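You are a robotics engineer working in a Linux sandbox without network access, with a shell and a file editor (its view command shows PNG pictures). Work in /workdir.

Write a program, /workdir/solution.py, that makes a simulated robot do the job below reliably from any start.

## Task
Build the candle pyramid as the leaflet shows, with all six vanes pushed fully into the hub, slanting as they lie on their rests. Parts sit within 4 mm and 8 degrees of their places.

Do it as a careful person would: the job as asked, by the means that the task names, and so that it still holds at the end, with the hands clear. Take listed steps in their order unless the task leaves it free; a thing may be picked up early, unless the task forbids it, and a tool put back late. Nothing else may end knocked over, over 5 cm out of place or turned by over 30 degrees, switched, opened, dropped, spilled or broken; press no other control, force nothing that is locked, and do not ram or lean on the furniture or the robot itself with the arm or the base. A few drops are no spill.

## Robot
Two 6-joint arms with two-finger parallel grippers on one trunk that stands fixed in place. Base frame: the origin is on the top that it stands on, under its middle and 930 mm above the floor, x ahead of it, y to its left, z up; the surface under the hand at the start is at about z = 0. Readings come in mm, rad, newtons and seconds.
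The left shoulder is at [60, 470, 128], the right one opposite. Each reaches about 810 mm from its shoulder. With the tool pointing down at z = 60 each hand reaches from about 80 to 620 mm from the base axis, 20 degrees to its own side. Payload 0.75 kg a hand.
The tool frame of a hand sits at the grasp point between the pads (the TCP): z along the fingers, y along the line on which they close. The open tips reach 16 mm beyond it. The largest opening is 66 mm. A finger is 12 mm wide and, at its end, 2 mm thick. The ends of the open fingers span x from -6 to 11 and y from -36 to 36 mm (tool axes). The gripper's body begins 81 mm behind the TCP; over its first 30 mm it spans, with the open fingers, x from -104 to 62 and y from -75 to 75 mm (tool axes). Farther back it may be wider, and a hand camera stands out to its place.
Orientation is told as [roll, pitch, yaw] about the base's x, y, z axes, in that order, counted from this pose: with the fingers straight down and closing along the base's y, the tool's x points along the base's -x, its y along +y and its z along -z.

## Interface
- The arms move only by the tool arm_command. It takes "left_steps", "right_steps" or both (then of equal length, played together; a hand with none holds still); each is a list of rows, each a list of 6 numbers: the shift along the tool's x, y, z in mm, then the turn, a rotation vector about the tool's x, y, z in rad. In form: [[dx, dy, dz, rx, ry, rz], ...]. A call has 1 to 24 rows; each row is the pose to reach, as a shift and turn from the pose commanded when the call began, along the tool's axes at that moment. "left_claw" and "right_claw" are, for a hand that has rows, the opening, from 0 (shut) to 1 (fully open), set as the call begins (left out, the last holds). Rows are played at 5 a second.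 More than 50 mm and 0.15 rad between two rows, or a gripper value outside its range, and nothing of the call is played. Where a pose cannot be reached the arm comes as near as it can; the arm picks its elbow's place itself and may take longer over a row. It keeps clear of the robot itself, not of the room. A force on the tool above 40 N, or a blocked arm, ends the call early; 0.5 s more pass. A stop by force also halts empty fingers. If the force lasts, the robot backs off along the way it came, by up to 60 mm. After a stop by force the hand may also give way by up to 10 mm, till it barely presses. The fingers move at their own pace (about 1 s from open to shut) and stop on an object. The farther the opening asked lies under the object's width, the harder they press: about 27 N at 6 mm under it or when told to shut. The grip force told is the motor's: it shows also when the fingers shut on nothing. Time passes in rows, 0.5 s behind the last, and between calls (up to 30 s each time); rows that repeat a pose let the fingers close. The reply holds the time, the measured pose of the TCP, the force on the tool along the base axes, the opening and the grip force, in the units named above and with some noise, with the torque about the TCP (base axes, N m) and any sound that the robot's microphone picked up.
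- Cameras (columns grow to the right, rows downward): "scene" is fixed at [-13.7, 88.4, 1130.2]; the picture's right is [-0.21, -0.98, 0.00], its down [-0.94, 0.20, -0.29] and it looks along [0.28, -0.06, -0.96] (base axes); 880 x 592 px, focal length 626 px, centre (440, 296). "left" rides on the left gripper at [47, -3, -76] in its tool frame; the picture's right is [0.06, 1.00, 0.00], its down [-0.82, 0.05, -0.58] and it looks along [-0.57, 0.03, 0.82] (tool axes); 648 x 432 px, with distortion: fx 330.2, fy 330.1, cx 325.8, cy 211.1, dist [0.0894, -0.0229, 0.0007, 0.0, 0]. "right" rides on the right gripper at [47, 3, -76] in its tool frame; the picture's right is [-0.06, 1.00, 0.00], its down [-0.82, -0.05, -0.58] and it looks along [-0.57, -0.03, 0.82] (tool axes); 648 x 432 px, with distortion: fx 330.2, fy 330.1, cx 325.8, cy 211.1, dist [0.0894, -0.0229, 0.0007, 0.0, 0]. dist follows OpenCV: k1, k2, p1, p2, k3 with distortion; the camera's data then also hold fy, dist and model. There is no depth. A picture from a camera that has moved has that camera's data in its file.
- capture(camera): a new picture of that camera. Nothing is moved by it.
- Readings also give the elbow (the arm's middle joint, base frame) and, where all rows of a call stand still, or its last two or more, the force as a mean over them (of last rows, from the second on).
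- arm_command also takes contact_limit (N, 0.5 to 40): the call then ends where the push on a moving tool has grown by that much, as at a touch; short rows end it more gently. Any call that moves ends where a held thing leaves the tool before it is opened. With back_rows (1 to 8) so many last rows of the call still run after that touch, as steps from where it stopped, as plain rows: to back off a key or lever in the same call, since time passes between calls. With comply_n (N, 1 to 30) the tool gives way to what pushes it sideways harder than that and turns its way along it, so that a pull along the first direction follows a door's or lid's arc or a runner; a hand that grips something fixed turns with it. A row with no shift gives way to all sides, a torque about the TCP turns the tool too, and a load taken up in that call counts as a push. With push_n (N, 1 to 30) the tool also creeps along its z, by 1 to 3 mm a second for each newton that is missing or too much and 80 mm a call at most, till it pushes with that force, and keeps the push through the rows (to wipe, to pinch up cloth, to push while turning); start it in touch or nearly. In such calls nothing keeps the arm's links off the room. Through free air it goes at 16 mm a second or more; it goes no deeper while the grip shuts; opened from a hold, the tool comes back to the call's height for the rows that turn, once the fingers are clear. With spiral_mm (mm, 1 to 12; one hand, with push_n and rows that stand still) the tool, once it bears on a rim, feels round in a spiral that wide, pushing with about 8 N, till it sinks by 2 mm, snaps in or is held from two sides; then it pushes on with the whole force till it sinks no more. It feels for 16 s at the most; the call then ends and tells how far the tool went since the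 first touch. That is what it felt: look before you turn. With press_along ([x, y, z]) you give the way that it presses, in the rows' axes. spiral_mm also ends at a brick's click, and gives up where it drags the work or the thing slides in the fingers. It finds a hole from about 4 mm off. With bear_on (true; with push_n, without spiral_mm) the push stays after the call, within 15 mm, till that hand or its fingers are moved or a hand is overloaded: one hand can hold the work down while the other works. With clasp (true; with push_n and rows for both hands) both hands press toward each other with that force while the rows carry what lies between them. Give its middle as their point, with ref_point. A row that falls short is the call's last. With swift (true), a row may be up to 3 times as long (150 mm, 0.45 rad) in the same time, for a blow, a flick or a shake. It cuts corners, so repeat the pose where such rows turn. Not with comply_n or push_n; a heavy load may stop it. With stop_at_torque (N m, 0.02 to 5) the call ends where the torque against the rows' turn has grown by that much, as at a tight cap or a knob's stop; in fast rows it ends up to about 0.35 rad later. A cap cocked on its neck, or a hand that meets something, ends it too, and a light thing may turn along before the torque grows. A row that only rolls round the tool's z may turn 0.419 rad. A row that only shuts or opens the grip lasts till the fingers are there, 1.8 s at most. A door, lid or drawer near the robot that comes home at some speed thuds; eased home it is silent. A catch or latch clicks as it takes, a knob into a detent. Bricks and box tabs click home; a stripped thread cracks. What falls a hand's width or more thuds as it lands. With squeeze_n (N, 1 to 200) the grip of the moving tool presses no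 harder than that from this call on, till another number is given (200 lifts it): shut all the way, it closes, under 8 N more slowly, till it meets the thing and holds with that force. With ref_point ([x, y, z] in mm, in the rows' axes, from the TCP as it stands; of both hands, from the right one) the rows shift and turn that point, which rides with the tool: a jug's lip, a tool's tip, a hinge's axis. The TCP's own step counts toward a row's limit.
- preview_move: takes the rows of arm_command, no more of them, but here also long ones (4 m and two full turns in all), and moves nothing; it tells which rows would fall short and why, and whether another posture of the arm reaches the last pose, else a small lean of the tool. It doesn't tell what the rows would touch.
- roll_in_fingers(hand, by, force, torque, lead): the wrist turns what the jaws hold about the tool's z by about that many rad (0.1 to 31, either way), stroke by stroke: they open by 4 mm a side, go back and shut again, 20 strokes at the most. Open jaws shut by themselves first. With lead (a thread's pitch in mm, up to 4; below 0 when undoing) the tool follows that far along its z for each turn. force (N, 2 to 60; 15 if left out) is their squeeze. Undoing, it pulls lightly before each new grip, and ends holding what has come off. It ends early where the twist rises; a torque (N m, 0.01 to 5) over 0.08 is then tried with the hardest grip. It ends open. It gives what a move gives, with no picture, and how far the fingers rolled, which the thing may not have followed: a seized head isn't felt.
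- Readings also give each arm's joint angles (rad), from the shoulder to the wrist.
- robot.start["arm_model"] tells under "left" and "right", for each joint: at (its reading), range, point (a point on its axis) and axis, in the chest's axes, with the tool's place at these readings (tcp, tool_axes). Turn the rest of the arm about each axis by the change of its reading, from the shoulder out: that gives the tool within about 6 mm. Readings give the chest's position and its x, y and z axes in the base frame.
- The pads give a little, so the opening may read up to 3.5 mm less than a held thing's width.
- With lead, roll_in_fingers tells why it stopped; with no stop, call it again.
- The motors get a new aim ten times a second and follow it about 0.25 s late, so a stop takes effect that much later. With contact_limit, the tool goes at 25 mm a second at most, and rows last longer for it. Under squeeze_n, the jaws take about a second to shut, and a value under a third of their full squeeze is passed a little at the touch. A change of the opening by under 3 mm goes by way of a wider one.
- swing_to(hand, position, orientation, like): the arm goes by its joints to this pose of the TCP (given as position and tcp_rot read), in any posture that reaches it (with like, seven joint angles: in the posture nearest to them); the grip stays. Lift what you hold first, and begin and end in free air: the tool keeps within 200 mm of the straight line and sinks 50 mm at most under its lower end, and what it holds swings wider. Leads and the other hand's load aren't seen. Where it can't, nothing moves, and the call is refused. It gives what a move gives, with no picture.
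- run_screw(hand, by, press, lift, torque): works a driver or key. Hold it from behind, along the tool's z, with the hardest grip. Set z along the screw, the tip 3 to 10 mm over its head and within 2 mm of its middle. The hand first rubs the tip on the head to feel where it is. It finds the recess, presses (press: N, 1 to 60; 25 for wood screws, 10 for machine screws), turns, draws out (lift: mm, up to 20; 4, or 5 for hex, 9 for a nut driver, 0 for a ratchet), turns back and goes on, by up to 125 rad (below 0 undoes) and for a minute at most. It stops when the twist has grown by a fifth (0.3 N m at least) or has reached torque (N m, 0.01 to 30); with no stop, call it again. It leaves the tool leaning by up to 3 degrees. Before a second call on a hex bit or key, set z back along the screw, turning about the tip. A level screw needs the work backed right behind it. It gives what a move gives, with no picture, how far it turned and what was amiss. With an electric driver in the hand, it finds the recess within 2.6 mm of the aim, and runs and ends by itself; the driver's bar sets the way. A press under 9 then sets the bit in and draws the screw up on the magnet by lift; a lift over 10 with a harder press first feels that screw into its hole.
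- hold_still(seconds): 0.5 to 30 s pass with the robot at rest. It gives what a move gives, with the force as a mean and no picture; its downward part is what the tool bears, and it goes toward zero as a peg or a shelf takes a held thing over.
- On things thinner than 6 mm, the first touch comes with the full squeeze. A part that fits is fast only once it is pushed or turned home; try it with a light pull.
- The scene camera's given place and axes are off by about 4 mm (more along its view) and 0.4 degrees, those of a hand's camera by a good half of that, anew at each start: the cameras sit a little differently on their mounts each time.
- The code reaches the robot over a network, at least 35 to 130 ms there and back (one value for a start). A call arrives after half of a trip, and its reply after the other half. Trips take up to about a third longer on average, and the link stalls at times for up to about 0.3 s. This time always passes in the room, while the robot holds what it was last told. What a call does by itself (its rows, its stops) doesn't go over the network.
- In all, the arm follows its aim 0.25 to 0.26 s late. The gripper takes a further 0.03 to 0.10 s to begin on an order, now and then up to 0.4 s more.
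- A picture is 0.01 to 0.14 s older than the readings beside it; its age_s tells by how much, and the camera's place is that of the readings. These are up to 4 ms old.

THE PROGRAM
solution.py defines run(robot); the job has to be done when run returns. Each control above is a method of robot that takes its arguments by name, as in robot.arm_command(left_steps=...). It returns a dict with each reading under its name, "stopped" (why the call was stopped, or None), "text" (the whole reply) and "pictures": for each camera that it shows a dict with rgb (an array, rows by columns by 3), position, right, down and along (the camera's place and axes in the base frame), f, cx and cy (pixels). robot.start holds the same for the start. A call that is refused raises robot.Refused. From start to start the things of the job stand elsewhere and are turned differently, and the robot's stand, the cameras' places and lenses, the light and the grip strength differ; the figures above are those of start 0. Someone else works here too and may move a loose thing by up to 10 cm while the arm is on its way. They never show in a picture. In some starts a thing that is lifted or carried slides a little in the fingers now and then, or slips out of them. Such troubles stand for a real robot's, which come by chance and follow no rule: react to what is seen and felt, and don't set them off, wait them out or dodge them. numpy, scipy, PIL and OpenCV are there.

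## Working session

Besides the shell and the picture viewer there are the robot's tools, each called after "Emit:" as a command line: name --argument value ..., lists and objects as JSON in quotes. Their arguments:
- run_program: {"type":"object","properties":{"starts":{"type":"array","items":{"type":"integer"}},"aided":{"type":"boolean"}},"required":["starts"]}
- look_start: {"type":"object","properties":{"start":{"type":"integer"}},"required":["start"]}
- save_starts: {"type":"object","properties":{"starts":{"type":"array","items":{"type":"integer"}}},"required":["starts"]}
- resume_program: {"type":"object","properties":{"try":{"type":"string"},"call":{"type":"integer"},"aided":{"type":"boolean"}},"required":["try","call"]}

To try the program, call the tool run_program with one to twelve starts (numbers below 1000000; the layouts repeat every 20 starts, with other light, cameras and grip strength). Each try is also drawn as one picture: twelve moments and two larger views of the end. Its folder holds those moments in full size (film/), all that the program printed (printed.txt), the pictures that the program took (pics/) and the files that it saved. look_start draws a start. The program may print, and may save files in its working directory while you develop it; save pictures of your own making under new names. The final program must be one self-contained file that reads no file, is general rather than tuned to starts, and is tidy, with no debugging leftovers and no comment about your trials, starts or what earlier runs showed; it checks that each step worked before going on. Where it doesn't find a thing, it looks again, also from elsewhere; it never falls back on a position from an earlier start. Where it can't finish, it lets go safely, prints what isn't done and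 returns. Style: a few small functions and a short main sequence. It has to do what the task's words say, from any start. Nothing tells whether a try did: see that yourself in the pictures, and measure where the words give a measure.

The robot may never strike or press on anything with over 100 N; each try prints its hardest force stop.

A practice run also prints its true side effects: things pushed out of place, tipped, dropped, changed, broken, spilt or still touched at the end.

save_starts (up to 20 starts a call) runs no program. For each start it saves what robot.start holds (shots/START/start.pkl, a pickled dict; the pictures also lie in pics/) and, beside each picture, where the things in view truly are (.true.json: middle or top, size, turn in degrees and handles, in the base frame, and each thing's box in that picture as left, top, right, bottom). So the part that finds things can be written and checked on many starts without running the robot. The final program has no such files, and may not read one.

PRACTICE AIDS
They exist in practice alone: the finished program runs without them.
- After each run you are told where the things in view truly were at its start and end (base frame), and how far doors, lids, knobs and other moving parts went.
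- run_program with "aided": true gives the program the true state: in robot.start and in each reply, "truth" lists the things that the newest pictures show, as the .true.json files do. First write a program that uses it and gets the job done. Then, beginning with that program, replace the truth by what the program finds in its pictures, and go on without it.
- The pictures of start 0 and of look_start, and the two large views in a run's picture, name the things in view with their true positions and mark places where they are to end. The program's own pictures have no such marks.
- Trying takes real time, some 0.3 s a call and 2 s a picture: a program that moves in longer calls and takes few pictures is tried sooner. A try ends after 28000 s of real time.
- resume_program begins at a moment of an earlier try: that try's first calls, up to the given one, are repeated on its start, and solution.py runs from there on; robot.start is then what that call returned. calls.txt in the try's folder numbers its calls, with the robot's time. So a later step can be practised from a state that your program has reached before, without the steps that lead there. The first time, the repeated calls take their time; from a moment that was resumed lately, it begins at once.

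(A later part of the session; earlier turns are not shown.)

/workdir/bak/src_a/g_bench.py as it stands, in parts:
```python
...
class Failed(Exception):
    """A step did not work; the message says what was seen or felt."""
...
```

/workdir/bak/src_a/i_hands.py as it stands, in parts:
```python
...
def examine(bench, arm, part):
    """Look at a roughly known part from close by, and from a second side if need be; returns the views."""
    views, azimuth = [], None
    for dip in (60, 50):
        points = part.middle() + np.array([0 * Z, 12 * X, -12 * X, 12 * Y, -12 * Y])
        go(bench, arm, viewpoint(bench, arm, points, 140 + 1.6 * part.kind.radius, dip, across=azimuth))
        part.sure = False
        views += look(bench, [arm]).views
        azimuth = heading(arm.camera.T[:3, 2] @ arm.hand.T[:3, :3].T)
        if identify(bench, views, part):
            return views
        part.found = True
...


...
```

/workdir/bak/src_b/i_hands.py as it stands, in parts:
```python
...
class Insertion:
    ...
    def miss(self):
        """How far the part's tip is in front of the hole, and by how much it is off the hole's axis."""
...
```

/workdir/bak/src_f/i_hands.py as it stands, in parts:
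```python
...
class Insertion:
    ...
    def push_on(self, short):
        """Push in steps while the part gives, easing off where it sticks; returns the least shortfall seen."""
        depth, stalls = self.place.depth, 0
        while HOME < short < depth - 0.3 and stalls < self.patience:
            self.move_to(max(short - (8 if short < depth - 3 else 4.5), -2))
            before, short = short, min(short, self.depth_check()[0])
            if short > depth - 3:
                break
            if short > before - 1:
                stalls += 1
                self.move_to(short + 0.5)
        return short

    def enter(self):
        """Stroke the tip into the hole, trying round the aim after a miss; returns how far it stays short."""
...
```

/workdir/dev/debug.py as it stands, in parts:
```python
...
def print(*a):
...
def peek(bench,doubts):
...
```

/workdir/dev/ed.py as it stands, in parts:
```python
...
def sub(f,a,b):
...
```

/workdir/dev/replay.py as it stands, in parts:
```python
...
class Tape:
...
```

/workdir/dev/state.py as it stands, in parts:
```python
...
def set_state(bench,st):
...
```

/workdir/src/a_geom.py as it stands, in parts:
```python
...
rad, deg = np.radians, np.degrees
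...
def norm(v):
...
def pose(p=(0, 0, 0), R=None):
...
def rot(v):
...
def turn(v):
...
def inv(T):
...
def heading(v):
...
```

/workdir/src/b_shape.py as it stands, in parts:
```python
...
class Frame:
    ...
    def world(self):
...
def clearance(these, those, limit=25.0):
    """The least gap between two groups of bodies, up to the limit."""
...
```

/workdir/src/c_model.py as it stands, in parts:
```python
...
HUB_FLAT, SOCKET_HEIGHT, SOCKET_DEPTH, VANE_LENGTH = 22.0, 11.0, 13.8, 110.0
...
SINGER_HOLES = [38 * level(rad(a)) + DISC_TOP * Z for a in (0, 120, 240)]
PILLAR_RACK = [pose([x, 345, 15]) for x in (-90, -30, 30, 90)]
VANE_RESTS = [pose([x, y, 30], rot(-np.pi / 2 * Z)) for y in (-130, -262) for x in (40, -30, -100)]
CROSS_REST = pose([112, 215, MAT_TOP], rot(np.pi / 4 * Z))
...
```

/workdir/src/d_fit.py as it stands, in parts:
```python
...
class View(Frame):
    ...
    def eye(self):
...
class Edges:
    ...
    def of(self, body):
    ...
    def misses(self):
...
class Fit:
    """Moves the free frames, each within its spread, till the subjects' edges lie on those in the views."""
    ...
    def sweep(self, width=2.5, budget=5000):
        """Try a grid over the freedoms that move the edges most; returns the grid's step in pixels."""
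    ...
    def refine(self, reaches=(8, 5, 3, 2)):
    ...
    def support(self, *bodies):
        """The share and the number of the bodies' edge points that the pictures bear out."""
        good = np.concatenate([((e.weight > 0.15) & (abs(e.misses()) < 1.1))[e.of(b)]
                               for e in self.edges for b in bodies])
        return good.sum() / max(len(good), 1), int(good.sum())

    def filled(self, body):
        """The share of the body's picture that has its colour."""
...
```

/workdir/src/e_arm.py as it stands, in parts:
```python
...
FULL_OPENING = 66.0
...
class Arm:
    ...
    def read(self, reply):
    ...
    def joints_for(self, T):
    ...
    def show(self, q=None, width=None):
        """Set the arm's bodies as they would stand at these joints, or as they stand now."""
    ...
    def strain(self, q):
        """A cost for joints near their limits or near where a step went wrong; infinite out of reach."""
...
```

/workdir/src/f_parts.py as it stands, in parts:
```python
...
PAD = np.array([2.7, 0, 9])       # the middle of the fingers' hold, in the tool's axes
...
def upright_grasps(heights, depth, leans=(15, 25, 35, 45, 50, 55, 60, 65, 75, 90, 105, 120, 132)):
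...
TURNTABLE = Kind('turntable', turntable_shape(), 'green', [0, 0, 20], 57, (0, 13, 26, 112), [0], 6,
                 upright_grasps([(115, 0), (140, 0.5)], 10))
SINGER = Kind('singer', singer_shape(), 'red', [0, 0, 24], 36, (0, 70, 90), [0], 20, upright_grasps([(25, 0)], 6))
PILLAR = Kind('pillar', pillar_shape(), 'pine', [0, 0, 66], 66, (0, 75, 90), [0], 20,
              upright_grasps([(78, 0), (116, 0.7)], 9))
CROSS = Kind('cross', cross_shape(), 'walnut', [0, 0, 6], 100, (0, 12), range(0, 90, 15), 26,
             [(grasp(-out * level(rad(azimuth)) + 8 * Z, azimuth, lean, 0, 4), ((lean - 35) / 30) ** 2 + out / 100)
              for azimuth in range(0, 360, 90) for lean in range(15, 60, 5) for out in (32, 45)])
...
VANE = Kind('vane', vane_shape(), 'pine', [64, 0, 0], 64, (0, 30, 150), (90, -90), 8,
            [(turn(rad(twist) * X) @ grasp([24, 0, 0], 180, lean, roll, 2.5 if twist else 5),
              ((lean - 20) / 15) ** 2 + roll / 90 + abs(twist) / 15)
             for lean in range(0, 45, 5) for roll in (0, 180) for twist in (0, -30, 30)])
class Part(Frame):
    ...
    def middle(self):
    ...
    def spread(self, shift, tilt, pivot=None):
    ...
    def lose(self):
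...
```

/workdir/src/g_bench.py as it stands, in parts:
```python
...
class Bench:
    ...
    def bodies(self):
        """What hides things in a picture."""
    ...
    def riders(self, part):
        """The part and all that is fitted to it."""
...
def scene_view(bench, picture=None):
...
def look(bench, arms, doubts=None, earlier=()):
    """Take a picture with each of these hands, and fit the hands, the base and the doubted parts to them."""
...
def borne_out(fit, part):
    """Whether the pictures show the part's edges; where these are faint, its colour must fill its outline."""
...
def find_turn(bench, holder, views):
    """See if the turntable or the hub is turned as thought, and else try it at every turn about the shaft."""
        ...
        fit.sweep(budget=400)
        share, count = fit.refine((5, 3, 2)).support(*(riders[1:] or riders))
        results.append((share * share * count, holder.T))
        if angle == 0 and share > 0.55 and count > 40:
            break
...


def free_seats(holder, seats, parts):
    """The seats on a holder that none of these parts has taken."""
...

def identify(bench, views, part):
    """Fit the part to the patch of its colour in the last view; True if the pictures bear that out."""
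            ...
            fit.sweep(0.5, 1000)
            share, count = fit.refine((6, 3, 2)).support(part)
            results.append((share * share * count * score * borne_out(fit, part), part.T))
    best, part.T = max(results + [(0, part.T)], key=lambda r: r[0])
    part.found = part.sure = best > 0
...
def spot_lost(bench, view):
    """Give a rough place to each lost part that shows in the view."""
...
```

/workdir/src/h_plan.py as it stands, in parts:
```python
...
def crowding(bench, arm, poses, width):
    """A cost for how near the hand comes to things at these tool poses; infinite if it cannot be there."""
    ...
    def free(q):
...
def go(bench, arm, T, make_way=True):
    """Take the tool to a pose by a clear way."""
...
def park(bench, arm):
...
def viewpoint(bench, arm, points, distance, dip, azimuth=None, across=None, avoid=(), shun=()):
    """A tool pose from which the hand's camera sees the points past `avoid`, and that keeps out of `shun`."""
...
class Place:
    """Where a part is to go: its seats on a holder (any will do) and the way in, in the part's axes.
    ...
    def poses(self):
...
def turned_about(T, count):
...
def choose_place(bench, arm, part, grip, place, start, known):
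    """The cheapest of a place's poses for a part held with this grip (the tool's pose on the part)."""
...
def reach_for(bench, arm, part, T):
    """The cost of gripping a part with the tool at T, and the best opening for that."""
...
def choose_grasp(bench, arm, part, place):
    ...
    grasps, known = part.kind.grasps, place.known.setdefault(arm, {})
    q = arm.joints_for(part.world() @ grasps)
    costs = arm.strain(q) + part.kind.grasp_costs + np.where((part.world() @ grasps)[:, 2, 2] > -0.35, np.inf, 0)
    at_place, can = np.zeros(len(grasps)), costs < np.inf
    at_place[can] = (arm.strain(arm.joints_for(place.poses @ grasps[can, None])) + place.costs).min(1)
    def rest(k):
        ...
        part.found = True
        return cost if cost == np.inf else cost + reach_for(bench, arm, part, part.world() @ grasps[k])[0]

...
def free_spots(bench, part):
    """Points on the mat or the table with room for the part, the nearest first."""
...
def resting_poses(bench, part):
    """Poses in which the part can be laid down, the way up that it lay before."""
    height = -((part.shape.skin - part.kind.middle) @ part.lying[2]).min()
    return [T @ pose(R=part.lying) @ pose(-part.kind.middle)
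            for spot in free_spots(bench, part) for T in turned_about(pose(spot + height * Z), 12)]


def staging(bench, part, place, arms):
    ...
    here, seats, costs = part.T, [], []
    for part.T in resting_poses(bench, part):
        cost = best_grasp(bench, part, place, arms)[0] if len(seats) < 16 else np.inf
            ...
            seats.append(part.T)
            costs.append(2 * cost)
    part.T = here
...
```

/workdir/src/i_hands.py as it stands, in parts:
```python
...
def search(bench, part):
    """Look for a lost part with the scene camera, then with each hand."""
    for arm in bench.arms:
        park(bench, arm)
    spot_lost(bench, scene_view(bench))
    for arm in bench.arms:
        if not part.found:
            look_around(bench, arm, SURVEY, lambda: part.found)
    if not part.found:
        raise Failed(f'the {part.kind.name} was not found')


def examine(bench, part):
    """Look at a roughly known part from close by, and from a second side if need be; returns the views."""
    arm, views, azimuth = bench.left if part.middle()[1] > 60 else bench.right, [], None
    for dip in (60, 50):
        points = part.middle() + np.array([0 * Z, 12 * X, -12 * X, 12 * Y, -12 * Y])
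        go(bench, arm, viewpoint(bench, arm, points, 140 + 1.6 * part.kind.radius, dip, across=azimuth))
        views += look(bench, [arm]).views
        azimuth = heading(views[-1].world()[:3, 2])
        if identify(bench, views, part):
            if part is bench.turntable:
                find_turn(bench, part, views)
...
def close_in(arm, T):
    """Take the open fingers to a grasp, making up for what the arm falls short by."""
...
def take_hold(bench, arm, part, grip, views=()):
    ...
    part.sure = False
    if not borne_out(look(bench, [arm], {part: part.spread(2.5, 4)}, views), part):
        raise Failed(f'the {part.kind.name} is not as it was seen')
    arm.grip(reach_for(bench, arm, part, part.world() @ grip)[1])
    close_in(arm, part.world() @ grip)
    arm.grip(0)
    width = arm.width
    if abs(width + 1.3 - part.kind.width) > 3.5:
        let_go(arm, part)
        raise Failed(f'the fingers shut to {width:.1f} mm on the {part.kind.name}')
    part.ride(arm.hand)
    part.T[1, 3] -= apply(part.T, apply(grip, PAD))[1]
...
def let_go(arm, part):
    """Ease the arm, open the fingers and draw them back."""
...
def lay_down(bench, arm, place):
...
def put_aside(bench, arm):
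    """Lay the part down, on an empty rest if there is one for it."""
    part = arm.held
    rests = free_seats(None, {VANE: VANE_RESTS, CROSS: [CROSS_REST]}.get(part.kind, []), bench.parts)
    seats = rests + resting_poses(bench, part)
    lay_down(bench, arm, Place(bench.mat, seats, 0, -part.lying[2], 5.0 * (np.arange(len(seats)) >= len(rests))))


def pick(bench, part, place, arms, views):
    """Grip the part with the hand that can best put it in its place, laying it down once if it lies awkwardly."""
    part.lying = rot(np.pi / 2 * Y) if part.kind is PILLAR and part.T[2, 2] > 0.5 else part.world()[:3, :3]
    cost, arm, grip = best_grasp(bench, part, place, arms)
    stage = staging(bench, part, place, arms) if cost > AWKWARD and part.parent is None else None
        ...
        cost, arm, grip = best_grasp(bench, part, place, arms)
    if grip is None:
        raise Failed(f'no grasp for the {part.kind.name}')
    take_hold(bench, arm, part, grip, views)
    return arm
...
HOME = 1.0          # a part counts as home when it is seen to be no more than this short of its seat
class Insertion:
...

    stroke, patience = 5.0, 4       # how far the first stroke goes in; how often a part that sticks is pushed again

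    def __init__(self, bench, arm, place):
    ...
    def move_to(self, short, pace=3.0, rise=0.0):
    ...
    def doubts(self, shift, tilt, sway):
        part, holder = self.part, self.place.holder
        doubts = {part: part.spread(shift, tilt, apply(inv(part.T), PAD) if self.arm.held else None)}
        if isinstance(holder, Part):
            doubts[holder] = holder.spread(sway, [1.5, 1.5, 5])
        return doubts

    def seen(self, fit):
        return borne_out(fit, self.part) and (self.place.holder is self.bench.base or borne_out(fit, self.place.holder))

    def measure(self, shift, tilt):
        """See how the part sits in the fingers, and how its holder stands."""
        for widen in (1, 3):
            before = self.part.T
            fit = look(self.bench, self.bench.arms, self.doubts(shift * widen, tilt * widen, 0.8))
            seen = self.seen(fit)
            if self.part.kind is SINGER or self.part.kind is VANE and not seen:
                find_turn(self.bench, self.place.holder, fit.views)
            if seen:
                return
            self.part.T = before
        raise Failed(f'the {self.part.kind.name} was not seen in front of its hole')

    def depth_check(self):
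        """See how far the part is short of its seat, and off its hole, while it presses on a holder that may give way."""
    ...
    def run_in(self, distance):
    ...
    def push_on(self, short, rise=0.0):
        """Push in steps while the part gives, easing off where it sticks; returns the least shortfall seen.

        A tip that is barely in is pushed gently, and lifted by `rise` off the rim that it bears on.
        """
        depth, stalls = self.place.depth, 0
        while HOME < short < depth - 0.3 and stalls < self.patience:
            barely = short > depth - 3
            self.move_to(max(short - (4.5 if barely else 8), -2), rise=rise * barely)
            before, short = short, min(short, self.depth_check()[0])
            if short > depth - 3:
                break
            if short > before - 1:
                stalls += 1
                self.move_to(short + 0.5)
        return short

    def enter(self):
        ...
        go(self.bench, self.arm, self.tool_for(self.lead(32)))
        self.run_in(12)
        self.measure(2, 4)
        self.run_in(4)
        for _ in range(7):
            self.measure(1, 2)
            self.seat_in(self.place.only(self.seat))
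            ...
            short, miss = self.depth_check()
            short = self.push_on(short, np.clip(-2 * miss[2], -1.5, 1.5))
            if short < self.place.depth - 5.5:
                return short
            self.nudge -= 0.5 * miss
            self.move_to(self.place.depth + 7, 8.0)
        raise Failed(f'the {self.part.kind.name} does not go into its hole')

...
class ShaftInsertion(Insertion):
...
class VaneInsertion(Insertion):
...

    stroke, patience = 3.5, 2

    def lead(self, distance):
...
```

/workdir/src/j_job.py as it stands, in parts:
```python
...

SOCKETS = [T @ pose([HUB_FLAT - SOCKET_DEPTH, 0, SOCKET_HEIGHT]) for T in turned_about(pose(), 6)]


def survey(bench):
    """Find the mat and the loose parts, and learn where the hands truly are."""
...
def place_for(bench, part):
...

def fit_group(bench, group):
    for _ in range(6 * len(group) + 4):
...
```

```bash
cd /workdir; grep -n -A8 'before vane 11 call 579' runs/019_start83/log.txt | cut -c1-240 | head -12; grep -E 'peek12[6-9]|look12[5-9]' runs/019_start83/log.txt | cut -c1-240; cat dev/dv.py dev/tools.py; grep -c . runs/019_start95/log.txt; grep -A14 'before pillar 6 call 229' runs/019_start95/log.txt | cut -c1-220
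```

```text
299:== state before vane 11 call 579 t780
300- look145 c581 t785 r 0.8mm 0.12d marks 0.85/690 base 0.89 cpu0.2
301- identify vane True [ 15.2 279.1  22.1] tilt36.2 yaw-50.2 cpu0.7
302- judged vane False short -266.7 aside 188.0 turned 75.1
303- grasp vane right [ 15.2 279.1  22.1] tilt36.2 yaw-50.2 None cost inf cpu0.0
304- staging 16 cpu3.8
305- grasp vane left [ 15.2 279.1  22.1] tilt36.2 yaw-50.2 None cost inf cpu0.0
306-Setback: no grasp for the vane
307-== state before vane 13 call 581 t785
 look125 c517 t707 l 0.7mm 0.06d r 0.4mm 0.16d marks 0.76/492 base 0.91 | vane 0.68/192 d0.1,0.1 [-13.8 -21.6 185.7] tilt6.1 yaw-123.5 | hub 0.76/164 d0.2,0.4 [  1.4  -0.5 166.2] tilt4.0 yaw-3.2 cpu0.6
 peek126 c520 t711 | vane 0.68/184 d0.5,0.3 | hub 0.68/158 d1.8,1.2 => short 12.3 aside 0.6 rot [ 0.9  4.7 -0. ] off [12.3  0.1  0.6] 
 peek127 c523 t713 | vane 0.71/173 d0.8,0.5 | hub 0.67/157 d3.2,1.1 => short 10.8 aside 0.3 rot [-0.2 -1.1  0.7] off [10.8 -0.   0.3] 
 look128 c526 t714 l 0.3mm 0.02d r 0.7mm 0.08d marks 0.72/443 base 0.88 | vane 0.59/162 d0.0,0.1 [-14.1 -23.  176.9] tilt4.0 yaw-123.7 | hub 0.18/41 d1.9,6.1 [  1.4  -2.2 165.2] tilt3.1 yaw2.2 cpu0.7
 look129 c528 t714 l 0.3mm 0.02d r 0.6mm 0.04d marks 0.72/438 base 0.90 | vane 0.59/162 d0.1,0.1 [-14.6 -23.2 177. ] tilt4.0 yaw-123.7 | hub 0.16/38 d0.4,1.5 [  1.1  -1.8 165.1] tilt3.7 yaw3.5 cpu0.6
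import sys,pickle,time,json,glob
for f in sorted(glob.glob('/workdir/src/[a-y]_*.py')): exec(compile(open(f).read(),f,'exec'))
exec(open('/workdir/dev/tools.py').read())
import pickle,time,json,glob,os
np.set_printoptions(precision=2,suppress=True,linewidth=170)
BC={s:c for c,ss in {(360,-60):(0,7,18),(310,-10):(1,19),(310,40):(2,3,4,5,8,11,12,16,17),(360,-10):(6,9,10,13),(310,-60):(14,15)}.items() for s in ss}
def draw(e,scale=1,crop=None):
    im=e.view.rgb.astype('u1'); x0=y0=0
    if crop: x0,y0,x1,y1=crop; im=im[y0:y1,x0:x1]
    im=cv2.resize(im,None,fx=scale,fy=scale,interpolation=cv2.INTER_CUBIC)
    px=e.view.project(e.points()); good=(e.weight>.15)&(abs(e.misses())<1.1) if hasattr(e,'found') else np.ones(len(px),bool)
    for p,g_ in zip(px,good):
        q=(p-[x0,y0]+.5)*scale-.5
        if abs(q).max()<1e4: cv2.circle(im,(int(q[0]*16),int(q[1]*16)),14,(0,255,0) if g_ else (0,80,255),-1,cv2.LINE_AA,4)
    return im
def sheet(ims,out,cols=3):
    h=max(i.shape[0] for i in ims); w=max(i.shape[1] for i in ims)
    W=np.zeros((h*((len(ims)+cols-1)//cols),w*cols,3),'u1')
    for k,i in enumerate(ims): W[k//cols*h:k//cols*h+i.shape[0],k%cols*w:k%cols*w+i.shape[1]]=i
    cv2.imwrite(out,W[...,::-1])
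def read_pose(r,h): return pose(r[h+'_position'],Rotation.from_euler('xyz',r[h+'_tcp_rot']).as_matrix()@POINTING_DOWN)
413
== state before pillar 6 call 229 t359
 judged pillar False short -6.0 aside 286.3 turned 0.1
 grasp pillar left [-30. 345.  15.] tilt0.0 yaw0.0 az-105 lean35 dn cost 1.0 cpu2.4
 look56 c231 t367 l 1.3mm 0.14d marks 0.86/264 base 0.87 | pillar 0.87/208 d0.2,0.3 [-30.2 344.9  15. ] tilt0.3 yaw0.0 cpu0.3
  gripped 18.3
   run_in 12 miss [-0.6 -0.6  1. ] nudge [ 0.3  0.3 -0.5]
 look57 c241 t382 l 0.2mm 0.10d r 2.7mm 0.16d marks 0.84/913 base 0.89 | pillar 0.44/165 d3.0,0.8 [60.5 60.  47.9] tilt0.8 yaw30.1 cpu0.5
 look58 c243 t382 l 1.3mm 0.12d r 0.2mm 0.01d marks 0.85/925 base 0.91 | pillar 0.41/152 d2.9,0.8 [59.9 60.  46.5] tilt0.7 yaw30.1 cpu0.6
Setback: the pillar was not seen in front of its hole
== state before pillar 6 call 243 t382
   run_in 12 miss [ 0.7 -0.1  1.1] nudge [-0.3  0.  -0.5]
 look59 c248 t390 l 0.4mm 0.22d r 2.0mm 0.75d marks 0.88/1153 base 0.91 | pillar 0.42/152 d1.9,1.5 [61.4 60.  46.8] tilt1.4 yaw0.0 cpu0.5
 look60 c250 t390 l 0.3mm 0.04d r 0.1mm 0.03d marks 0.89/1160 base 0.92 | pillar 0.43/173 d8.7,0.7 [61.4 60.6 36.1] tilt0.7 yaw-0.0 cpu0.6
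Setback: the pillar was not seen in front of its hole
== state before pillar 6 call 250 t390
```

```bash
cd /workdir; cat > dev/push.py <<'E'
import sys,re,glob,numpy as np
rows=[]
for f in sorted(glob.glob('/workdir/runs/%s_*/log.txt'%sys.argv[1])):
    prev=None; first=False
    for l in open(f):
        if 'run_in -' in l: first=True; prev=None; nz=float(re.search(r'nudge \[(.*)\]',l)[1].split()[2]); mz=float(re.search(r'miss \[(.*?)\]',l)[1].split()[2])
        m=re.search(r'peek(\d+).*vane.*hub \S+ d([\d.]+),.*short (\S+) aside (\S+) rot \[(.*?)\] off \[(.*?)\]',l)
        if not m: continue
        r=dict(n=m[1],d=float(m[2]),s=float(m[3]),rot=[float(x) for x in m[5].split()],off=[float(x) for x in m[6].split()])
        if prev and 10.8<prev['s']<13.5: rows.append((prev['off'][2],f.split('/')[-2][-2:],prev,r,nz,mz))
        prev=r if first else None; first=False
for z,run,a,b,nz,mz in sorted(rows,key=lambda r:r[0]):
    print('%s/%-3s z%+.1f y%+.1f roll%+.1f hub%.1f nz%+.1f mz%+.1f  %.1f -> %.1f z%+.1f hub%.1f'%(run,a['n'],z,a['off'][1],a['rot'][0],a['d'],nz,mz,a['s'],b['s'],b['off'][2],b['d']))
E
python3 dev/push.py 019
```

```text
97/109 z-0.8 y-0.9 roll-0.2 hub1.6 nz+0.5 mz+0.6  13.2 -> 10.0 z-0.1 hub0.7
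97/158 z-0.6 y-0.1 roll-0.1 hub1.3 nz+0.3 mz-0.0  12.9 -> 10.1 z+0.7 hub0.6
94/145 z-0.5 y+0.0 roll-0.6 hub2.5 nz+0.4 mz+0.1  12.7 -> 9.8 z+0.6 hub0.5
86/147 z-0.4 y-0.1 roll+0.1 hub0.8 nz+0.1 mz+0.5  11.9 -> 9.4 z+0.3 hub0.4
93/101 z-0.4 y-0.0 roll+0.1 hub1.9 nz+0.1 mz+0.9  11.2 -> 8.1 z-0.1 hub0.7
94/125 z-0.4 y-0.3 roll+0.1 hub2.4 nz+0.9 mz+0.6  12.7 -> 9.8 z+0.4 hub0.6
82/101 z-0.3 y-0.6 roll+0.1 hub2.7 nz+0.5 mz-0.2  13.1 -> 10.0 z+0.4 hub0.7
86/122 z-0.3 y-0.0 roll-0.1 hub1.4 nz+1.2 mz+1.1  13.2 -> 10.4 z+0.3 hub0.3
95/159 z-0.3 y+0.7 roll-0.7 hub3.1 nz+1.0 mz+0.5  13.3 -> 13.1 z-0.6 hub3.6
97/106 z-0.3 y-0.1 roll+0.5 hub1.4 nz+0.3 mz+0.6  12.6 -> 12.6 z-0.2 hub2.5
86/144 z-0.2 y+0.4 roll+0.2 hub3.0 nz+0.0 mz+0.3  12.9 -> 12.6 z-0.4 hub3.0
87/118 z-0.2 y+0.2 roll+0.3 hub1.4 nz+1.2 mz+0.5  12.1 -> 9.4 z+0.4 hub0.2
93/111 z-0.2 y-0.1 roll+0.1 hub0.2 nz+0.0 mz+1.0  11.3 -> 8.8 z-0.2 hub0.2
97/128 z-0.2 y-0.2 roll-0.3 hub1.6 nz+0.6 mz+0.5  13.2 -> 12.7 z-0.3 hub2.5
80/116 z-0.1 y-0.0 roll+0.3 hub2.0 nz+0.6 mz+0.7  11.6 -> 7.5 z-0.2 hub0.6
87/108 z-0.1 y-0.3 roll+0.3 hub1.5 nz+1.1 mz+0.1  11.8 -> 8.1 z-0.4 hub0.6
87/137 z-0.1 y+0.1 roll+0.2 hub0.6 nz+0.4 mz-0.1  11.3 -> 7.8 z+0.1 hub0.3
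87/147 z-0.1 y+0.1 roll+0.2 hub1.8 nz+0.4 mz-1.2  12.8 -> 10.0 z-0.2 hub0.2
80/125 z-0.0 y-0.2 roll+0.3 hub1.4 nz+0.6 mz+0.6  11.1 -> 6.3 z-0.1 hub0.4
81/133 z-0.0 y-0.4 roll+0.2 hub1.9 nz+0.9 mz+0.3  11.4 -> 7.0 z-0.1 hub0.2
86/112 z+0.0 y-0.1 roll+0.5 hub1.3 nz+0.7 mz+0.9  11.7 -> 8.8 z-0.0 hub0.2
88/116 z+0.0 y-0.2 roll+0.5 hub1.7 nz+0.5 mz+0.9  11.2 -> 6.8 z+0.1 hub0.7
97/96  z+0.0 y-0.1 roll-0.2 hub1.3 nz+1.2 mz+0.4  11.2 -> 7.7 z-0.2 hub0.4
97/145 z+0.0 y-0.3 roll+0.8 hub1.7 nz+1.2 mz+0.8  12.6 -> 12.3 z-0.0 hub2.7
81/101 z+0.1 y-0.5 roll+0.2 hub0.9 nz+0.9 mz+0.3  11.3 -> 7.2 z+0.4 hub0.6
81/121 z+0.1 y-0.0 roll+0.5 hub2.6 nz+0.9 mz+0.9  12.0 -> 11.4 z+0.2 hub4.1
86/133 z+0.1 y+0.0 roll+0.3 hub0.2 nz+0.9 mz+1.2  12.0 -> 10.1 z+0.1 hub0.2
88/143 z+0.1 y-0.0 roll-0.1 hub1.7 nz-0.3 mz+0.6  11.5 -> 8.5 z+0.3 hub1.0
93/121 z+0.1 y-0.1 roll+0.5 hub1.3 nz-0.1 mz+0.7  12.0 -> 9.4 z-0.0 hub0.2
95/164 z+0.1 y-0.5 roll-3.8 hub1.9 nz+1.1 mz-0.9  12.8 -> 9.9 z+0.5 hub0.3
97/120 z+0.1 y-0.1 roll+0.6 hub2.5 nz+0.3 mz+0.8  12.6 -> 11.9 z+0.2 hub3.0
97/125 z+0.1 y-0.1 roll+0.1 hub1.7 nz+0.6 mz+0.9  12.8 -> 12.4 z-0.1 hub2.7
97/134 z+0.1 y+0.1 roll+0.1 hub0.9 nz+0.6 mz+0.7  11.2 -> 8.7 z+0.1 hub0.7
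97/148 z+0.1 y-0.3 roll+0.1 hub0.4 nz+1.2 mz+0.7  11.5 -> 8.7 z+0.3 hub0.3
81/112 z+0.2 y-0.4 roll+0.4 hub1.7 nz+0.7 mz+0.5  11.2 -> 7.3 z+0.5 hub0.8
83/116 z+0.2 y-0.0 roll+0.7 hub0.8 nz+0.6 mz+0.9  11.5 -> 7.6 z+0.1 hub0.7
94/135 z+0.2 y-0.3 roll+0.4 hub1.9 nz+1.6 mz+1.1  12.8 -> 9.7 z+0.2 hub0.4
95/149 z+0.2 y-0.1 roll+0.5 hub0.5 nz+2.7 mz+0.0  10.9 -> 7.6 z+0.8 hub1.1
82/114 z+0.3 y-0.3 roll+0.5 hub1.0 nz+0.4 mz-0.0  11.2 -> 7.6 z+0.2 hub1.9
82/150 z+0.3 y-0.2 roll+0.2 hub1.8 nz+0.5 mz+0.1  11.7 -> 7.7 z+0.2 hub0.9
83/149 z+0.3 y+0.2 roll+0.2 hub1.5 nz+0.8 mz+1.1  11.9 -> 7.1 z+0.2 hub0.3
88/125 z+0.3 y-0.1 roll+0.3 hub1.7 nz+0.3 mz+1.2  11.4 -> 7.3 z+0.1 hub0.2
97/131 z+0.3 y-0.3 roll-0.6 hub1.7 nz+0.7 mz+1.3  12.8 -> 12.0 z+0.3 hub2.0
83/132 z+0.5 y+0.2 roll+0.8 hub2.2 nz+0.3 mz+0.8  12.7 -> 12.0 z+0.3 hub3.8
83/126 z+0.6 y+0.1 roll+0.9 hub1.8 nz+0.6 mz+1.2  12.3 -> 10.8 z+0.3 hub3.2
83/135 z+0.6 y-0.1 roll+0.5 hub2.3 nz+0.0 mz+1.0  12.2 -> 11.6 z+0.1 hub4.2
86/103 z+0.7 y-0.2 roll-0.5 hub0.9 nz+0.0 mz+0.6  11.0 -> 7.4 z+0.3 hub1.7
```

```bash
cd /workdir; export OMP_NUM_THREADS=1; cat > /tmp/t.py <<'E'
exec(open('/workdir/dev/replay.py').read())
b=Bench(Tape('019_start95',0)); set_state(b,pickle.load(open('/workdir/runs/019_start95/S0257.pkl','rb')))
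arm=b.left; part=arm.held
print(part.lying.round(2), part.T.round(2))
print([s.round(0) for s in free_spots(b,part)])
seats=resting_poses(b,part); pl=Place(b.mat,seats,0,-part.lying[2])
grip=inv(part.T); q=arm.joints_for(pl.poses@grip); st=arm.strain(q)
print(len(seats),np.isfinite(st).sum())
for k in np.argsort(st)[:4]:
    T=pl.poses[k]@grip; print(st[k],T[:3,3].round(0),T[:3,2].round(2),crowding(b,arm,[T],32))
    arm.show(q[k],32); print([round(clearance([x],[b.mat,b.room],30),1) for x in arm.bodies[:4]]); arm.show()
b=Bench(Tape('019_start94',0)); set_state(b,pickle.load(open('/workdir/runs/019_start94/S0654.pkl','rb')))
exec(open('/workdir/src/j_job.py').read())
part=b.vanes[5]; arm=b.right; place=place_for(b,part); names=[(l,r,t) for l in range(0,45,5) for r in (0,180) for t in (0,-30,30)]
for n,g,c in zip(names,VANE.grasps,VANE.grasp_costs):
    q=arm.joints_for(part.world()@g); s=arm.strain(q)
    if s<9 and n[0]<30:
        part.found=False; cp=choose_place(b,arm,part,g,place,q,{})[1]; part.found=True
        r=reach_for(b,arm,part,part.world()@g)[0]
        if c+s+cp+r<9: print(n,'%.1f strain %.1f place %.1f reach %.1f'%(c,s,cp,r),deg(q).round(0))
E
python3 /tmp/t.py; W=300 dev/ev.sh 019_start88 | grep hub;  grep -A7 'before hub' runs/019_start88/log.txt | cut -c1-200 | head -22
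```

```text
[[ 0.  0.  1.]
 [ 0.  1.  0.]
 [-1.  0.  0.]] [[ 0.22  0.79 -0.57 46.19]
 [ 0.97 -0.26  0.01 -0.48]
 [-0.14 -0.55 -0.82 71.14]
 [ 0.    0.    0.    1.  ]]
[array([170.,  60.,  12.]), array([ 50., 460.,   0.]), array([190., 460.,   0.]), array([  50., -460.,    0.]), array([ 190., -460.,    0.]), array([ -70., -520.,    0.])]
72 16
0.3700587115483 [188. 479.  10.] [ 0.55 -0.82  0.14] inf
[np.float64(-19.5), np.float64(17.3), np.float64(-19.8), np.float64(-19.9)]
0.4345342704485923 [171. 458.  10.] [0.82 0.55 0.14] inf
[np.float64(-19.5), np.float64(17.0), np.float64(-16.8), np.float64(-12.7)]
0.5150534893085901 [ 57. 477.  10.] [ 0.06 -0.99  0.14] inf
[np.float64(-19.5), np.float64(17.3), np.float64(-19.8), np.float64(-18.4)]
0.5539674295333437 [ 35. 449.  10.] [0.44 0.89 0.14] inf
[np.float64(-19.5), np.float64(5.3), np.float64(-22.3), np.float64(-5.6)]
(0, 0, 0) 1.8 strain 0.8 place 1.9 reach 0.5 [ 39. -18. 147.   2.  51. -49.]
(0, 0, -30) 3.8 strain 0.1 place 1.7 reach 0.2 [ 25.   3. 132.  15.  74. -70.]
(5, 0, 0) 1.0 strain 1.0 place 1.3 reach 0.9 [ 34. -20. 149.   7.  49. -57.]
(5, 0, -30) 3.0 strain 0.2 place 1.2 reach 0.3 [ 22.   1. 133.  18.  73. -74.]
(10, 0, 0) 0.4 strain 1.1 place 1.1 reach 1.5 [ 29. -22. 151.  14.  47. -67.]
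(10, 0, -30) 2.4 strain 0.2 place 0.8 reach 0.2 [ 18.   1. 135.  22.  72. -78.]
(15, 0, -30) 2.1 strain 0.3 place 0.7 reach 0.2 [ 15.  -0. 137.  25.  71. -83.]
(20, 0, -30) 2.0 strain 0.4 place 0.7 reach 0.3 [ 11.  -0. 138.  29.  71. -88.]
(25, 0, -30) 2.1 strain 0.4 place 0.6 reach 0.4 [  7.  -0. 140.  33.  71. -93.]
hub1 c367 t528: raz149/lean35/dn g0.1 <the fingers shut to 0.1 mm on the hub>
hub1 c379 t553: idF raz-120/lean35/dn g14.2 > 15.2 > 8.1 -0.1 T-0.6
== state before hub 1 call 367 t528
 look92 c369 t534 r 1.1mm 0.11d marks 0.43/60 base 0.00 cpu0.1
 identify hub True [  72.7 -414.8    0.3] tilt0.9 yaw12.4 cpu0.7
 judged hub False short -165.7 aside 421.0 turned 2.7
 grasp hub right [  72.7 -414.8    0.3] tilt0.9 yaw12.4 az149 lean35 dn cost 2.3 cpu2.1
 look93 c371 t542 r 2.2mm 0.29d marks 0.55/261 base 0.00 | hub 0.48/165 d0.9,0.5 [  72.7 -414.9   -0.5] tilt1.3 yaw12.2 cpu0.3
  gripped 0.1
Setback: the fingers shut to 0.1 mm on the hub
== state before hub 1 call 379 t553
 look94 c381 t555 r 2.2mm 0.23d marks 0.71/282 base 1.00 cpu0.2
 identify hub False [  70.  -422.     7.1] tilt16.5 yaw13.2 cpu0.5
 look95 c383 t559 r 0.7mm 0.16d marks 0.74/185 base 0.00 cpu0.1
 identify hub True [  49.5 -416.2    0.3] tilt0.6 yaw-105.8 cpu1.2
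 judged hub False short -165.7 aside 419.0 turned 1.0
 grasp hub right [  49.5 -416.2    0.3] tilt0.6 yaw-105.8 az-120 lean35 dn cost 2.5 cpu2.2
 look96 c385 t568 r 1.8mm 0.14d marks 0.72/553 base 1.00 | hub 0.89/389 d1.0,0.8 [  49.6 -415.6   -0.6] tilt0.9 yaw-106.0 cpu0.4
```

View /workdir/runs/019_start88/L093.jpg

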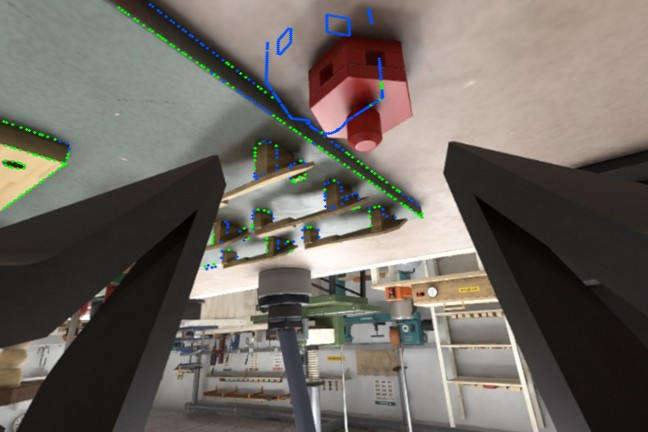

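```bash
cd /workdir; cat dev/ed.py; cat > /tmp/e.py <<'E'
exec(open('dev/ed.py').read())
# --- fit
sub('d_fit.py','''        good = np.concatenate([((e.weight > 0.15) & (abs(e.misses()) < 1.1))[e.of(b)]
                               for e in self.edges for b in bodies])
        return good.sum() / max(len(good), 1), int(good.sum())
''','''        good = [ok for e in self.edges for b in bodies for ok in ((e.weight > 0.15) & (abs(e.misses()) < 1.1))[e.of(b)]]
        return sum(good) / max(len(good), 1), int(sum(good))

    def merit(self, *bodies):
        share, count = self.support(*bodies)
        return share * share * count

    def first_view(self):
        """This fit, with all views but the first left out of its verdicts."""
        self.views, self.edges = self.views[:1], self.edges[:1]
        return self
''')
# --- bench
sub('g_bench.py','''        share, count = fit.refine((5, 3, 2)).support(*(riders[1:] or riders))
        results.append((share * share * count, holder.T))
''','''        share, count = fit.refine((5, 3, 2)).support(*(riders[1:] or riders))
        results.append((share * share * count * (share > 0.4) * (1 if np.cos(angle) > 0.9 else 0.75), holder.T))
''')
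sub('g_bench.py','''            share, count = fit.refine((6, 3, 2)).support(part)
            results.append((share * share * count * score * borne_out(fit, part), part.T))
''','''            results.append((fit.refine((6, 3, 2)).merit(part) * score * borne_out(fit, part), part.T))
''')
sub('g_bench.py','''def free_seats(''','''def find_in_hand(part, seen):
    """Try a held part slid and swung between the pads; True if the pictures bear that out better than the fit `seen`."""
    start, results = part.T, [(1.3 * seen.merit(part) * borne_out(seen, part), part.T)]
    for angle in rad([0, -15, 15, -30, 30, -50, 50, -70, 70]):
        part.T = pose(PAD, rot(angle * Y)) @ pose(-PAD) @ start
        root = np.kron(np.eye(2), part.T[:3, :3].T) @ spread([7, 0.5, 7], [0.7, 4, 0.7], PAD - part.T[:3, 3])
        fit = Fit(seen.views, [part], {part: root})
        fit.sweep()
        fit.sweep(0.5, 1000)
        results.append((fit.refine((6, 3, 2)).merit(part) * borne_out(fit, part), part.T))
    part.T = max(results, key=lambda r: r[0])[1]
    return part.T is not start


def find_in_socket(bench, view, vane):
    """See if a lost vane sits in a socket that was thought to be free."""
    seats = free_seats(bench.hub, SOCKETS, bench.vanes)
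    view.bodies.append(vane)
    for seat in seats:
        vane.parent, vane.T = bench.hub, seat
        fit = Fit([view], [vane], {vane: vane.spread(3, 3)})
        fit.sweep()
        if fit.refine((3, 2)).support(vane)[0] > 0.4 and fit.filled(vane) > 0.7:
            vane.T, vane.found, vane.sure = seat, True, True
            return True
    view.bodies.remove(vane)
    vane.lose()
    return False


def free_seats(''')
sub('j_job.py','''SOCKETS = [T @ pose([HUB_FLAT - SOCKET_DEPTH, 0, SOCKET_HEIGHT]) for T in turned_about(pose(), 6)]


''','')
sub('c_model.py','''PILLAR_RACK =''','''SOCKETS = [turn(rad(a) * Z) @ pose([HUB_FLAT - SOCKET_DEPTH, 0, SOCKET_HEIGHT]) for a in range(0, 360, 60)]
PILLAR_RACK =''')
# --- parts
sub('f_parts.py','upright_grasps([(115, 0), (140, 0.5)], 10)','upright_grasps([(115, 0), (140, 0.5), (62, 2)], 10)')
sub('f_parts.py','abs(twist) / 15)','abs(twist) / 6)')
# --- plan
sub('h_plan.py','''    q = arm.joints_for(part.world() @ grasps)
    costs = arm.strain(q) + part.kind.grasp_costs + np.where((part.world() @ grasps)[:, 2, 2] > -0.35, np.inf, 0)
''','''    tools = part.world() @ grasps
    q = arm.joints_for(tools)
    lever = np.sum(np.cross(part.middle() - tools[:, :3, :3] @ PAD - tools[:, :3, 3], Z) * tools[:, :3, 1], 1)
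    costs = arm.strain(q) + part.kind.grasp_costs + (lever / 60) ** 4 + np.where(tools[:, 2, 2] > -0.35, np.inf, 0)
''')
sub('h_plan.py','reach_for(bench, arm, part, part.world() @ grasps[k])[0]','reach_for(bench, arm, part, tools[k])[0]')
sub('h_plan.py','''    """Poses in which the part can be laid down, the way up that it lay before."""
    height = -((part.shape.skin - part.kind.middle) @ part.lying[2]).min()
    return [T @ pose(R=part.lying) @ pose(-part.kind.middle)
            for spot in free_spots(bench, part) for T in turned_about(pose(spot + height * Z), 12)]
''','''    """Poses in which the part can be laid down, with their costs: an empty rest is better than the table."""
    others = [p for p in bench.parts if p is not part and p.found]
    rests = free_seats(None, {VANE: VANE_RESTS, CROSS: [CROSS_REST]}.get(part.kind, []), others)
    height = -((part.shape.skin - part.kind.middle) @ part.lying[2]).min()
    return [(T, 0) for T in rests] + [(T @ pose(R=part.lying) @ pose(-part.kind.middle), 5)
                                      for spot in free_spots(bench, part) for T in turned_about(pose(spot + height * Z), 12)]
''')
sub('h_plan.py','''    for part.T in resting_poses(bench, part):''','''    for part.T, extra in resting_poses(bench, part):''')
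sub('h_plan.py','costs.append(2 * cost)','costs.append(2 * cost + extra)')
# --- hands
sub('i_hands.py','''    spot_lost(bench, scene_view(bench))
    for arm in bench.arms:
        if not part.found:''','''    scene = scene_view(bench)
    if not (part.kind is VANE and bench.hub.fitted and find_in_socket(bench, scene, part)):
        spot_lost(bench, scene)
    for arm in bench.arms:
        if not part.found:''')
sub('i_hands.py','''    arm, views, azimuth = bench.left if part.middle()[1] > 60 else bench.right, [], None
    for dip in (60, 50):
        points = part.middle() + np.array([0 * Z, 12 * X, -12 * X, 12 * Y, -12 * Y])
        go(bench, arm, viewpoint(bench, arm, points, 140 + 1.6 * part.kind.radius, dip, across=azimuth))
        views += look(bench, [arm]).views
        azimuth = heading(views[-1].world()[:3, 2])
        if identify(bench, views, part):
''','''    views, azimuth = [], None
    for dip in (60, 50):
        points = part.middle() + np.array([0 * Z, 12 * X, -12 * X, 12 * Y, -12 * Y])
        arm = bench.left if points[0, 1] > 60 else bench.right
        go(bench, arm, viewpoint(bench, arm, points, 140 + 1.6 * part.kind.radius, dip, across=azimuth))
        views += look(bench, [arm]).views
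        azimuth = heading(views[-1].world()[:3, 2])
        if identify(bench, views, part) and norm(part.middle() - points[0]) < 130:
''')
sub('i_hands.py','''    if not borne_out(look(bench, [arm], {part: part.spread(2.5, 4)}, views), part):
        raise Failed(f'the {part.kind.name} is not as it was seen')
    arm.grip(reach_for(bench, arm, part, part.world() @ grip)[1])
    close_in(arm, part.world() @ grip)
    arm.grip(0)
    width = arm.width
    if abs(width + 1.3 - part.kind.width) > 3.5:
        let_go(arm, part)
        raise Failed(f'the fingers shut to {width:.1f} mm on the {part.kind.name}')
''','''    if not borne_out(look(bench, [arm], {part: part.spread(2.5, 4)}, views).first_view(), part):
        raise Failed(f'the {part.kind.name} is not as it was seen')
    arm.grip(reach_for(bench, arm, part, part.world() @ grip)[1])
    try:
        close_in(arm, part.world() @ grip)
        arm.grip(0)
        if abs(arm.width + 1.3 - part.kind.width) > 3.5:
            raise Failed(f'the fingers shut to {arm.width:.1f} mm on the {part.kind.name}')
    except Failed:
        let_go(arm, part)
        raise
''')
sub('i_hands.py','''    """Lay the part down, on an empty rest if there is one for it."""
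    part = arm.held
    rests = free_seats(None, {VANE: VANE_RESTS, CROSS: [CROSS_REST]}.get(part.kind, []), bench.parts)
    seats = rests + resting_poses(bench, part)
    lay_down(bench, arm, Place(bench.mat, seats, 0, -part.lying[2], 5.0 * (np.arange(len(seats)) >= len(rests))))
''','''    """Lay the part down, if it may be with the fingers pointing down."""
    part, seats, costs = arm.held, [], []
    for T, cost in resting_poses(bench, part):
        seats.append(min(turned_about(T, 24 if part.kind.round else 1), key=lambda S: (S @ inv(part.T))[2, 2].round(2)))
        costs.append(cost)
    lay_down(bench, arm, Place(bench.mat, seats, 0, -seats[0][2, :3] if seats else -Z, costs))
''')
sub('i_hands.py','''    part.lying = rot(np.pi / 2 * Y) if part.kind is PILLAR and part.T[2, 2] > 0.5 else part.world()[:3, :3]
''','''    part.lying = {PILLAR: rot(np.pi / 2 * Y), VANE: np.eye(3), CROSS: np.eye(3)}.get(part.kind, part.world()[:3, :3])
''')
sub('i_hands.py','''    if grip is None:
        raise Failed(f'no grasp''','''    if grip is None:
        part.sure = False
        raise Failed(f'no grasp''')
sub('i_hands.py','''    stroke, patience = 5.0, 4       # how far the first stroke goes in; how often a part that sticks is pushed again
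''','''    stroke = 5.0        # how far the first stroke goes in
    bite = 3.0          # how far the tip has to be in before it is worth pushing again
    patience = 4        # how often a part that sticks is pushed again
    relief = 0.0        # how far a tip that is barely in is lifted off the rim that it bears on
''')
sub('i_hands.py','''        for widen in (1, 3):
            before = self.part.T
            fit = look(self.bench, self.bench.arms, self.doubts(shift * widen, tilt * widen, 0.8))
            seen = self.seen(fit)
            if self.part.kind is SINGER or self.part.kind is VANE and not seen:
                find_turn(self.bench, self.place.holder, fit.views)
            if seen:
                return
            self.part.T = before
        raise Failed(f'the {self.part.kind.name} was not seen in front of its hole')
''','''        part, holder = self.part, self.place.holder
        for widen in (1, 2):
            before = part.T
            fit = look(self.bench, self.bench.arms, self.doubts(shift * widen, tilt * widen, 0.8))
            seen, part_seen = self.seen(fit), borne_out(fit, part)
            if not part_seen:
                part.T = before
            slid = fit.support(part)[0] < 0.55 and find_in_hand(part, fit)
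            if part.kind is SINGER or part_seen and not seen:
                find_turn(self.bench, holder, fit.views)
            if seen and not slid:
                return
        raise Failed(f'the {part.kind.name} was not seen in front of its hole')
''')
sub('i_hands.py','''        """Push in steps while the part gives, easing off where it sticks; returns the least shortfall seen.

        A tip that is barely in is pushed gently, and lifted by `rise` off the rim that it bears on.
        """
        depth, stalls = self.place.depth, 0
        while HOME < short < depth - 0.3 and stalls < self.patience:
            barely = short > depth - 3
            self.move_to(max(short - (4.5 if barely else 8), -2), rise=rise * barely)
            before, short = short, min(short, self.depth_check()[0])
            if short > depth - 3:
                break
            if short > before - 1:
                stalls += 1
                self.move_to(short + 0.5)
        return short
''','''        """Push in steps while the part gives, easing off where it sticks; returns the least shortfall seen."""
        depth, stalls = self.place.depth, 0
        while HOME < short < depth - 0.3 and stalls < self.patience:
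            barely = short > depth - 3
            self.move_to(max(short - (4.5 if barely else 8), -2), rise=barely * (rise + stalls * self.relief))
            before, short = short, min(short, self.depth_check()[0])
            if short > depth - self.bite:
                break
            if short > before - 1:
                stalls += 1
                self.move_to(short + 0.5, rise=stalls * self.relief)
        return short
''')
sub('i_hands.py','''        self.run_in(12)
        self.measure(2, 4)
        self.run_in(4)
''','''        self.measure(2, 4)
        self.run_in(12)
        self.run_in(4)
''')
sub('i_hands.py','''            short = self.push_on(short, np.clip(-2 * miss[2], -1.5, 1.5))
''','''            short = self.push_on(short, self.relief * np.clip(0.8 - 1.5 * miss[2], 0.4, 1.6))
''')
sub('i_hands.py','''            self.move_to(self.place.depth + 7, 8.0)
''','''            self.move_to(self.place.depth + 7, 8.0, 5 * self.relief)
''')
sub('i_hands.py','''    stroke, patience = 3.5, 2
''','''    stroke, bite, patience, relief = 3.5, 1.0, 2, 1.2
''')
# --- job
sub('j_job.py','''    if not part.found:
        search(bench, part)
''','''    if not part.found:
        search(bench, part)
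    if part.parent is bench.hub:
        return
''')
sub('j_job.py','''def fit_group(bench, group):''','''def regroup(bench):
    """After a setback, shun the present postures, and open the empty hands so that their cameras see all."""
    for arm in bench.arms:
        arm.mishaps.append(arm.q)
        if not arm.held and arm.width < FULL_OPENING - 10:
            with contextlib.suppress(Failed):
                park(bench, arm)
                arm.grip(FULL_OPENING)


def fit_group(bench, group):''')
sub('j_job.py','''            for arm in bench.arms:
                arm.mishaps.append(arm.q)
    if not all''','''            regroup(bench)
    if not all''')
E
python3 /tmp/e.py; grep -h -E '^ look.* l .* r .*\|' runs/019_*/log.txt | awk -F'|' 'NF<=3{split($2,a," "); split(a[2],b,"/"); k=a[1]; n[k]++; if(b[1]<0.55)l[k]++; if(b[1]<0.65)m[k]++} END{for(k in n)print k,n[k],l[k]+0,m[k]+0}'
```

```text
import re
def sub(f,a,b):
    f=f if '/' in f else 'src/'+f
    s=open(f).read(); assert s.count(a)==1,(f,a,s.count(a))
    open(f,'w').write(s.replace(a,b))
cross 36 0 0
vane 165 11 15
pillar 146 13 53
hub 70 0 0
turntable 37 1 1
singer 115 0 7
```

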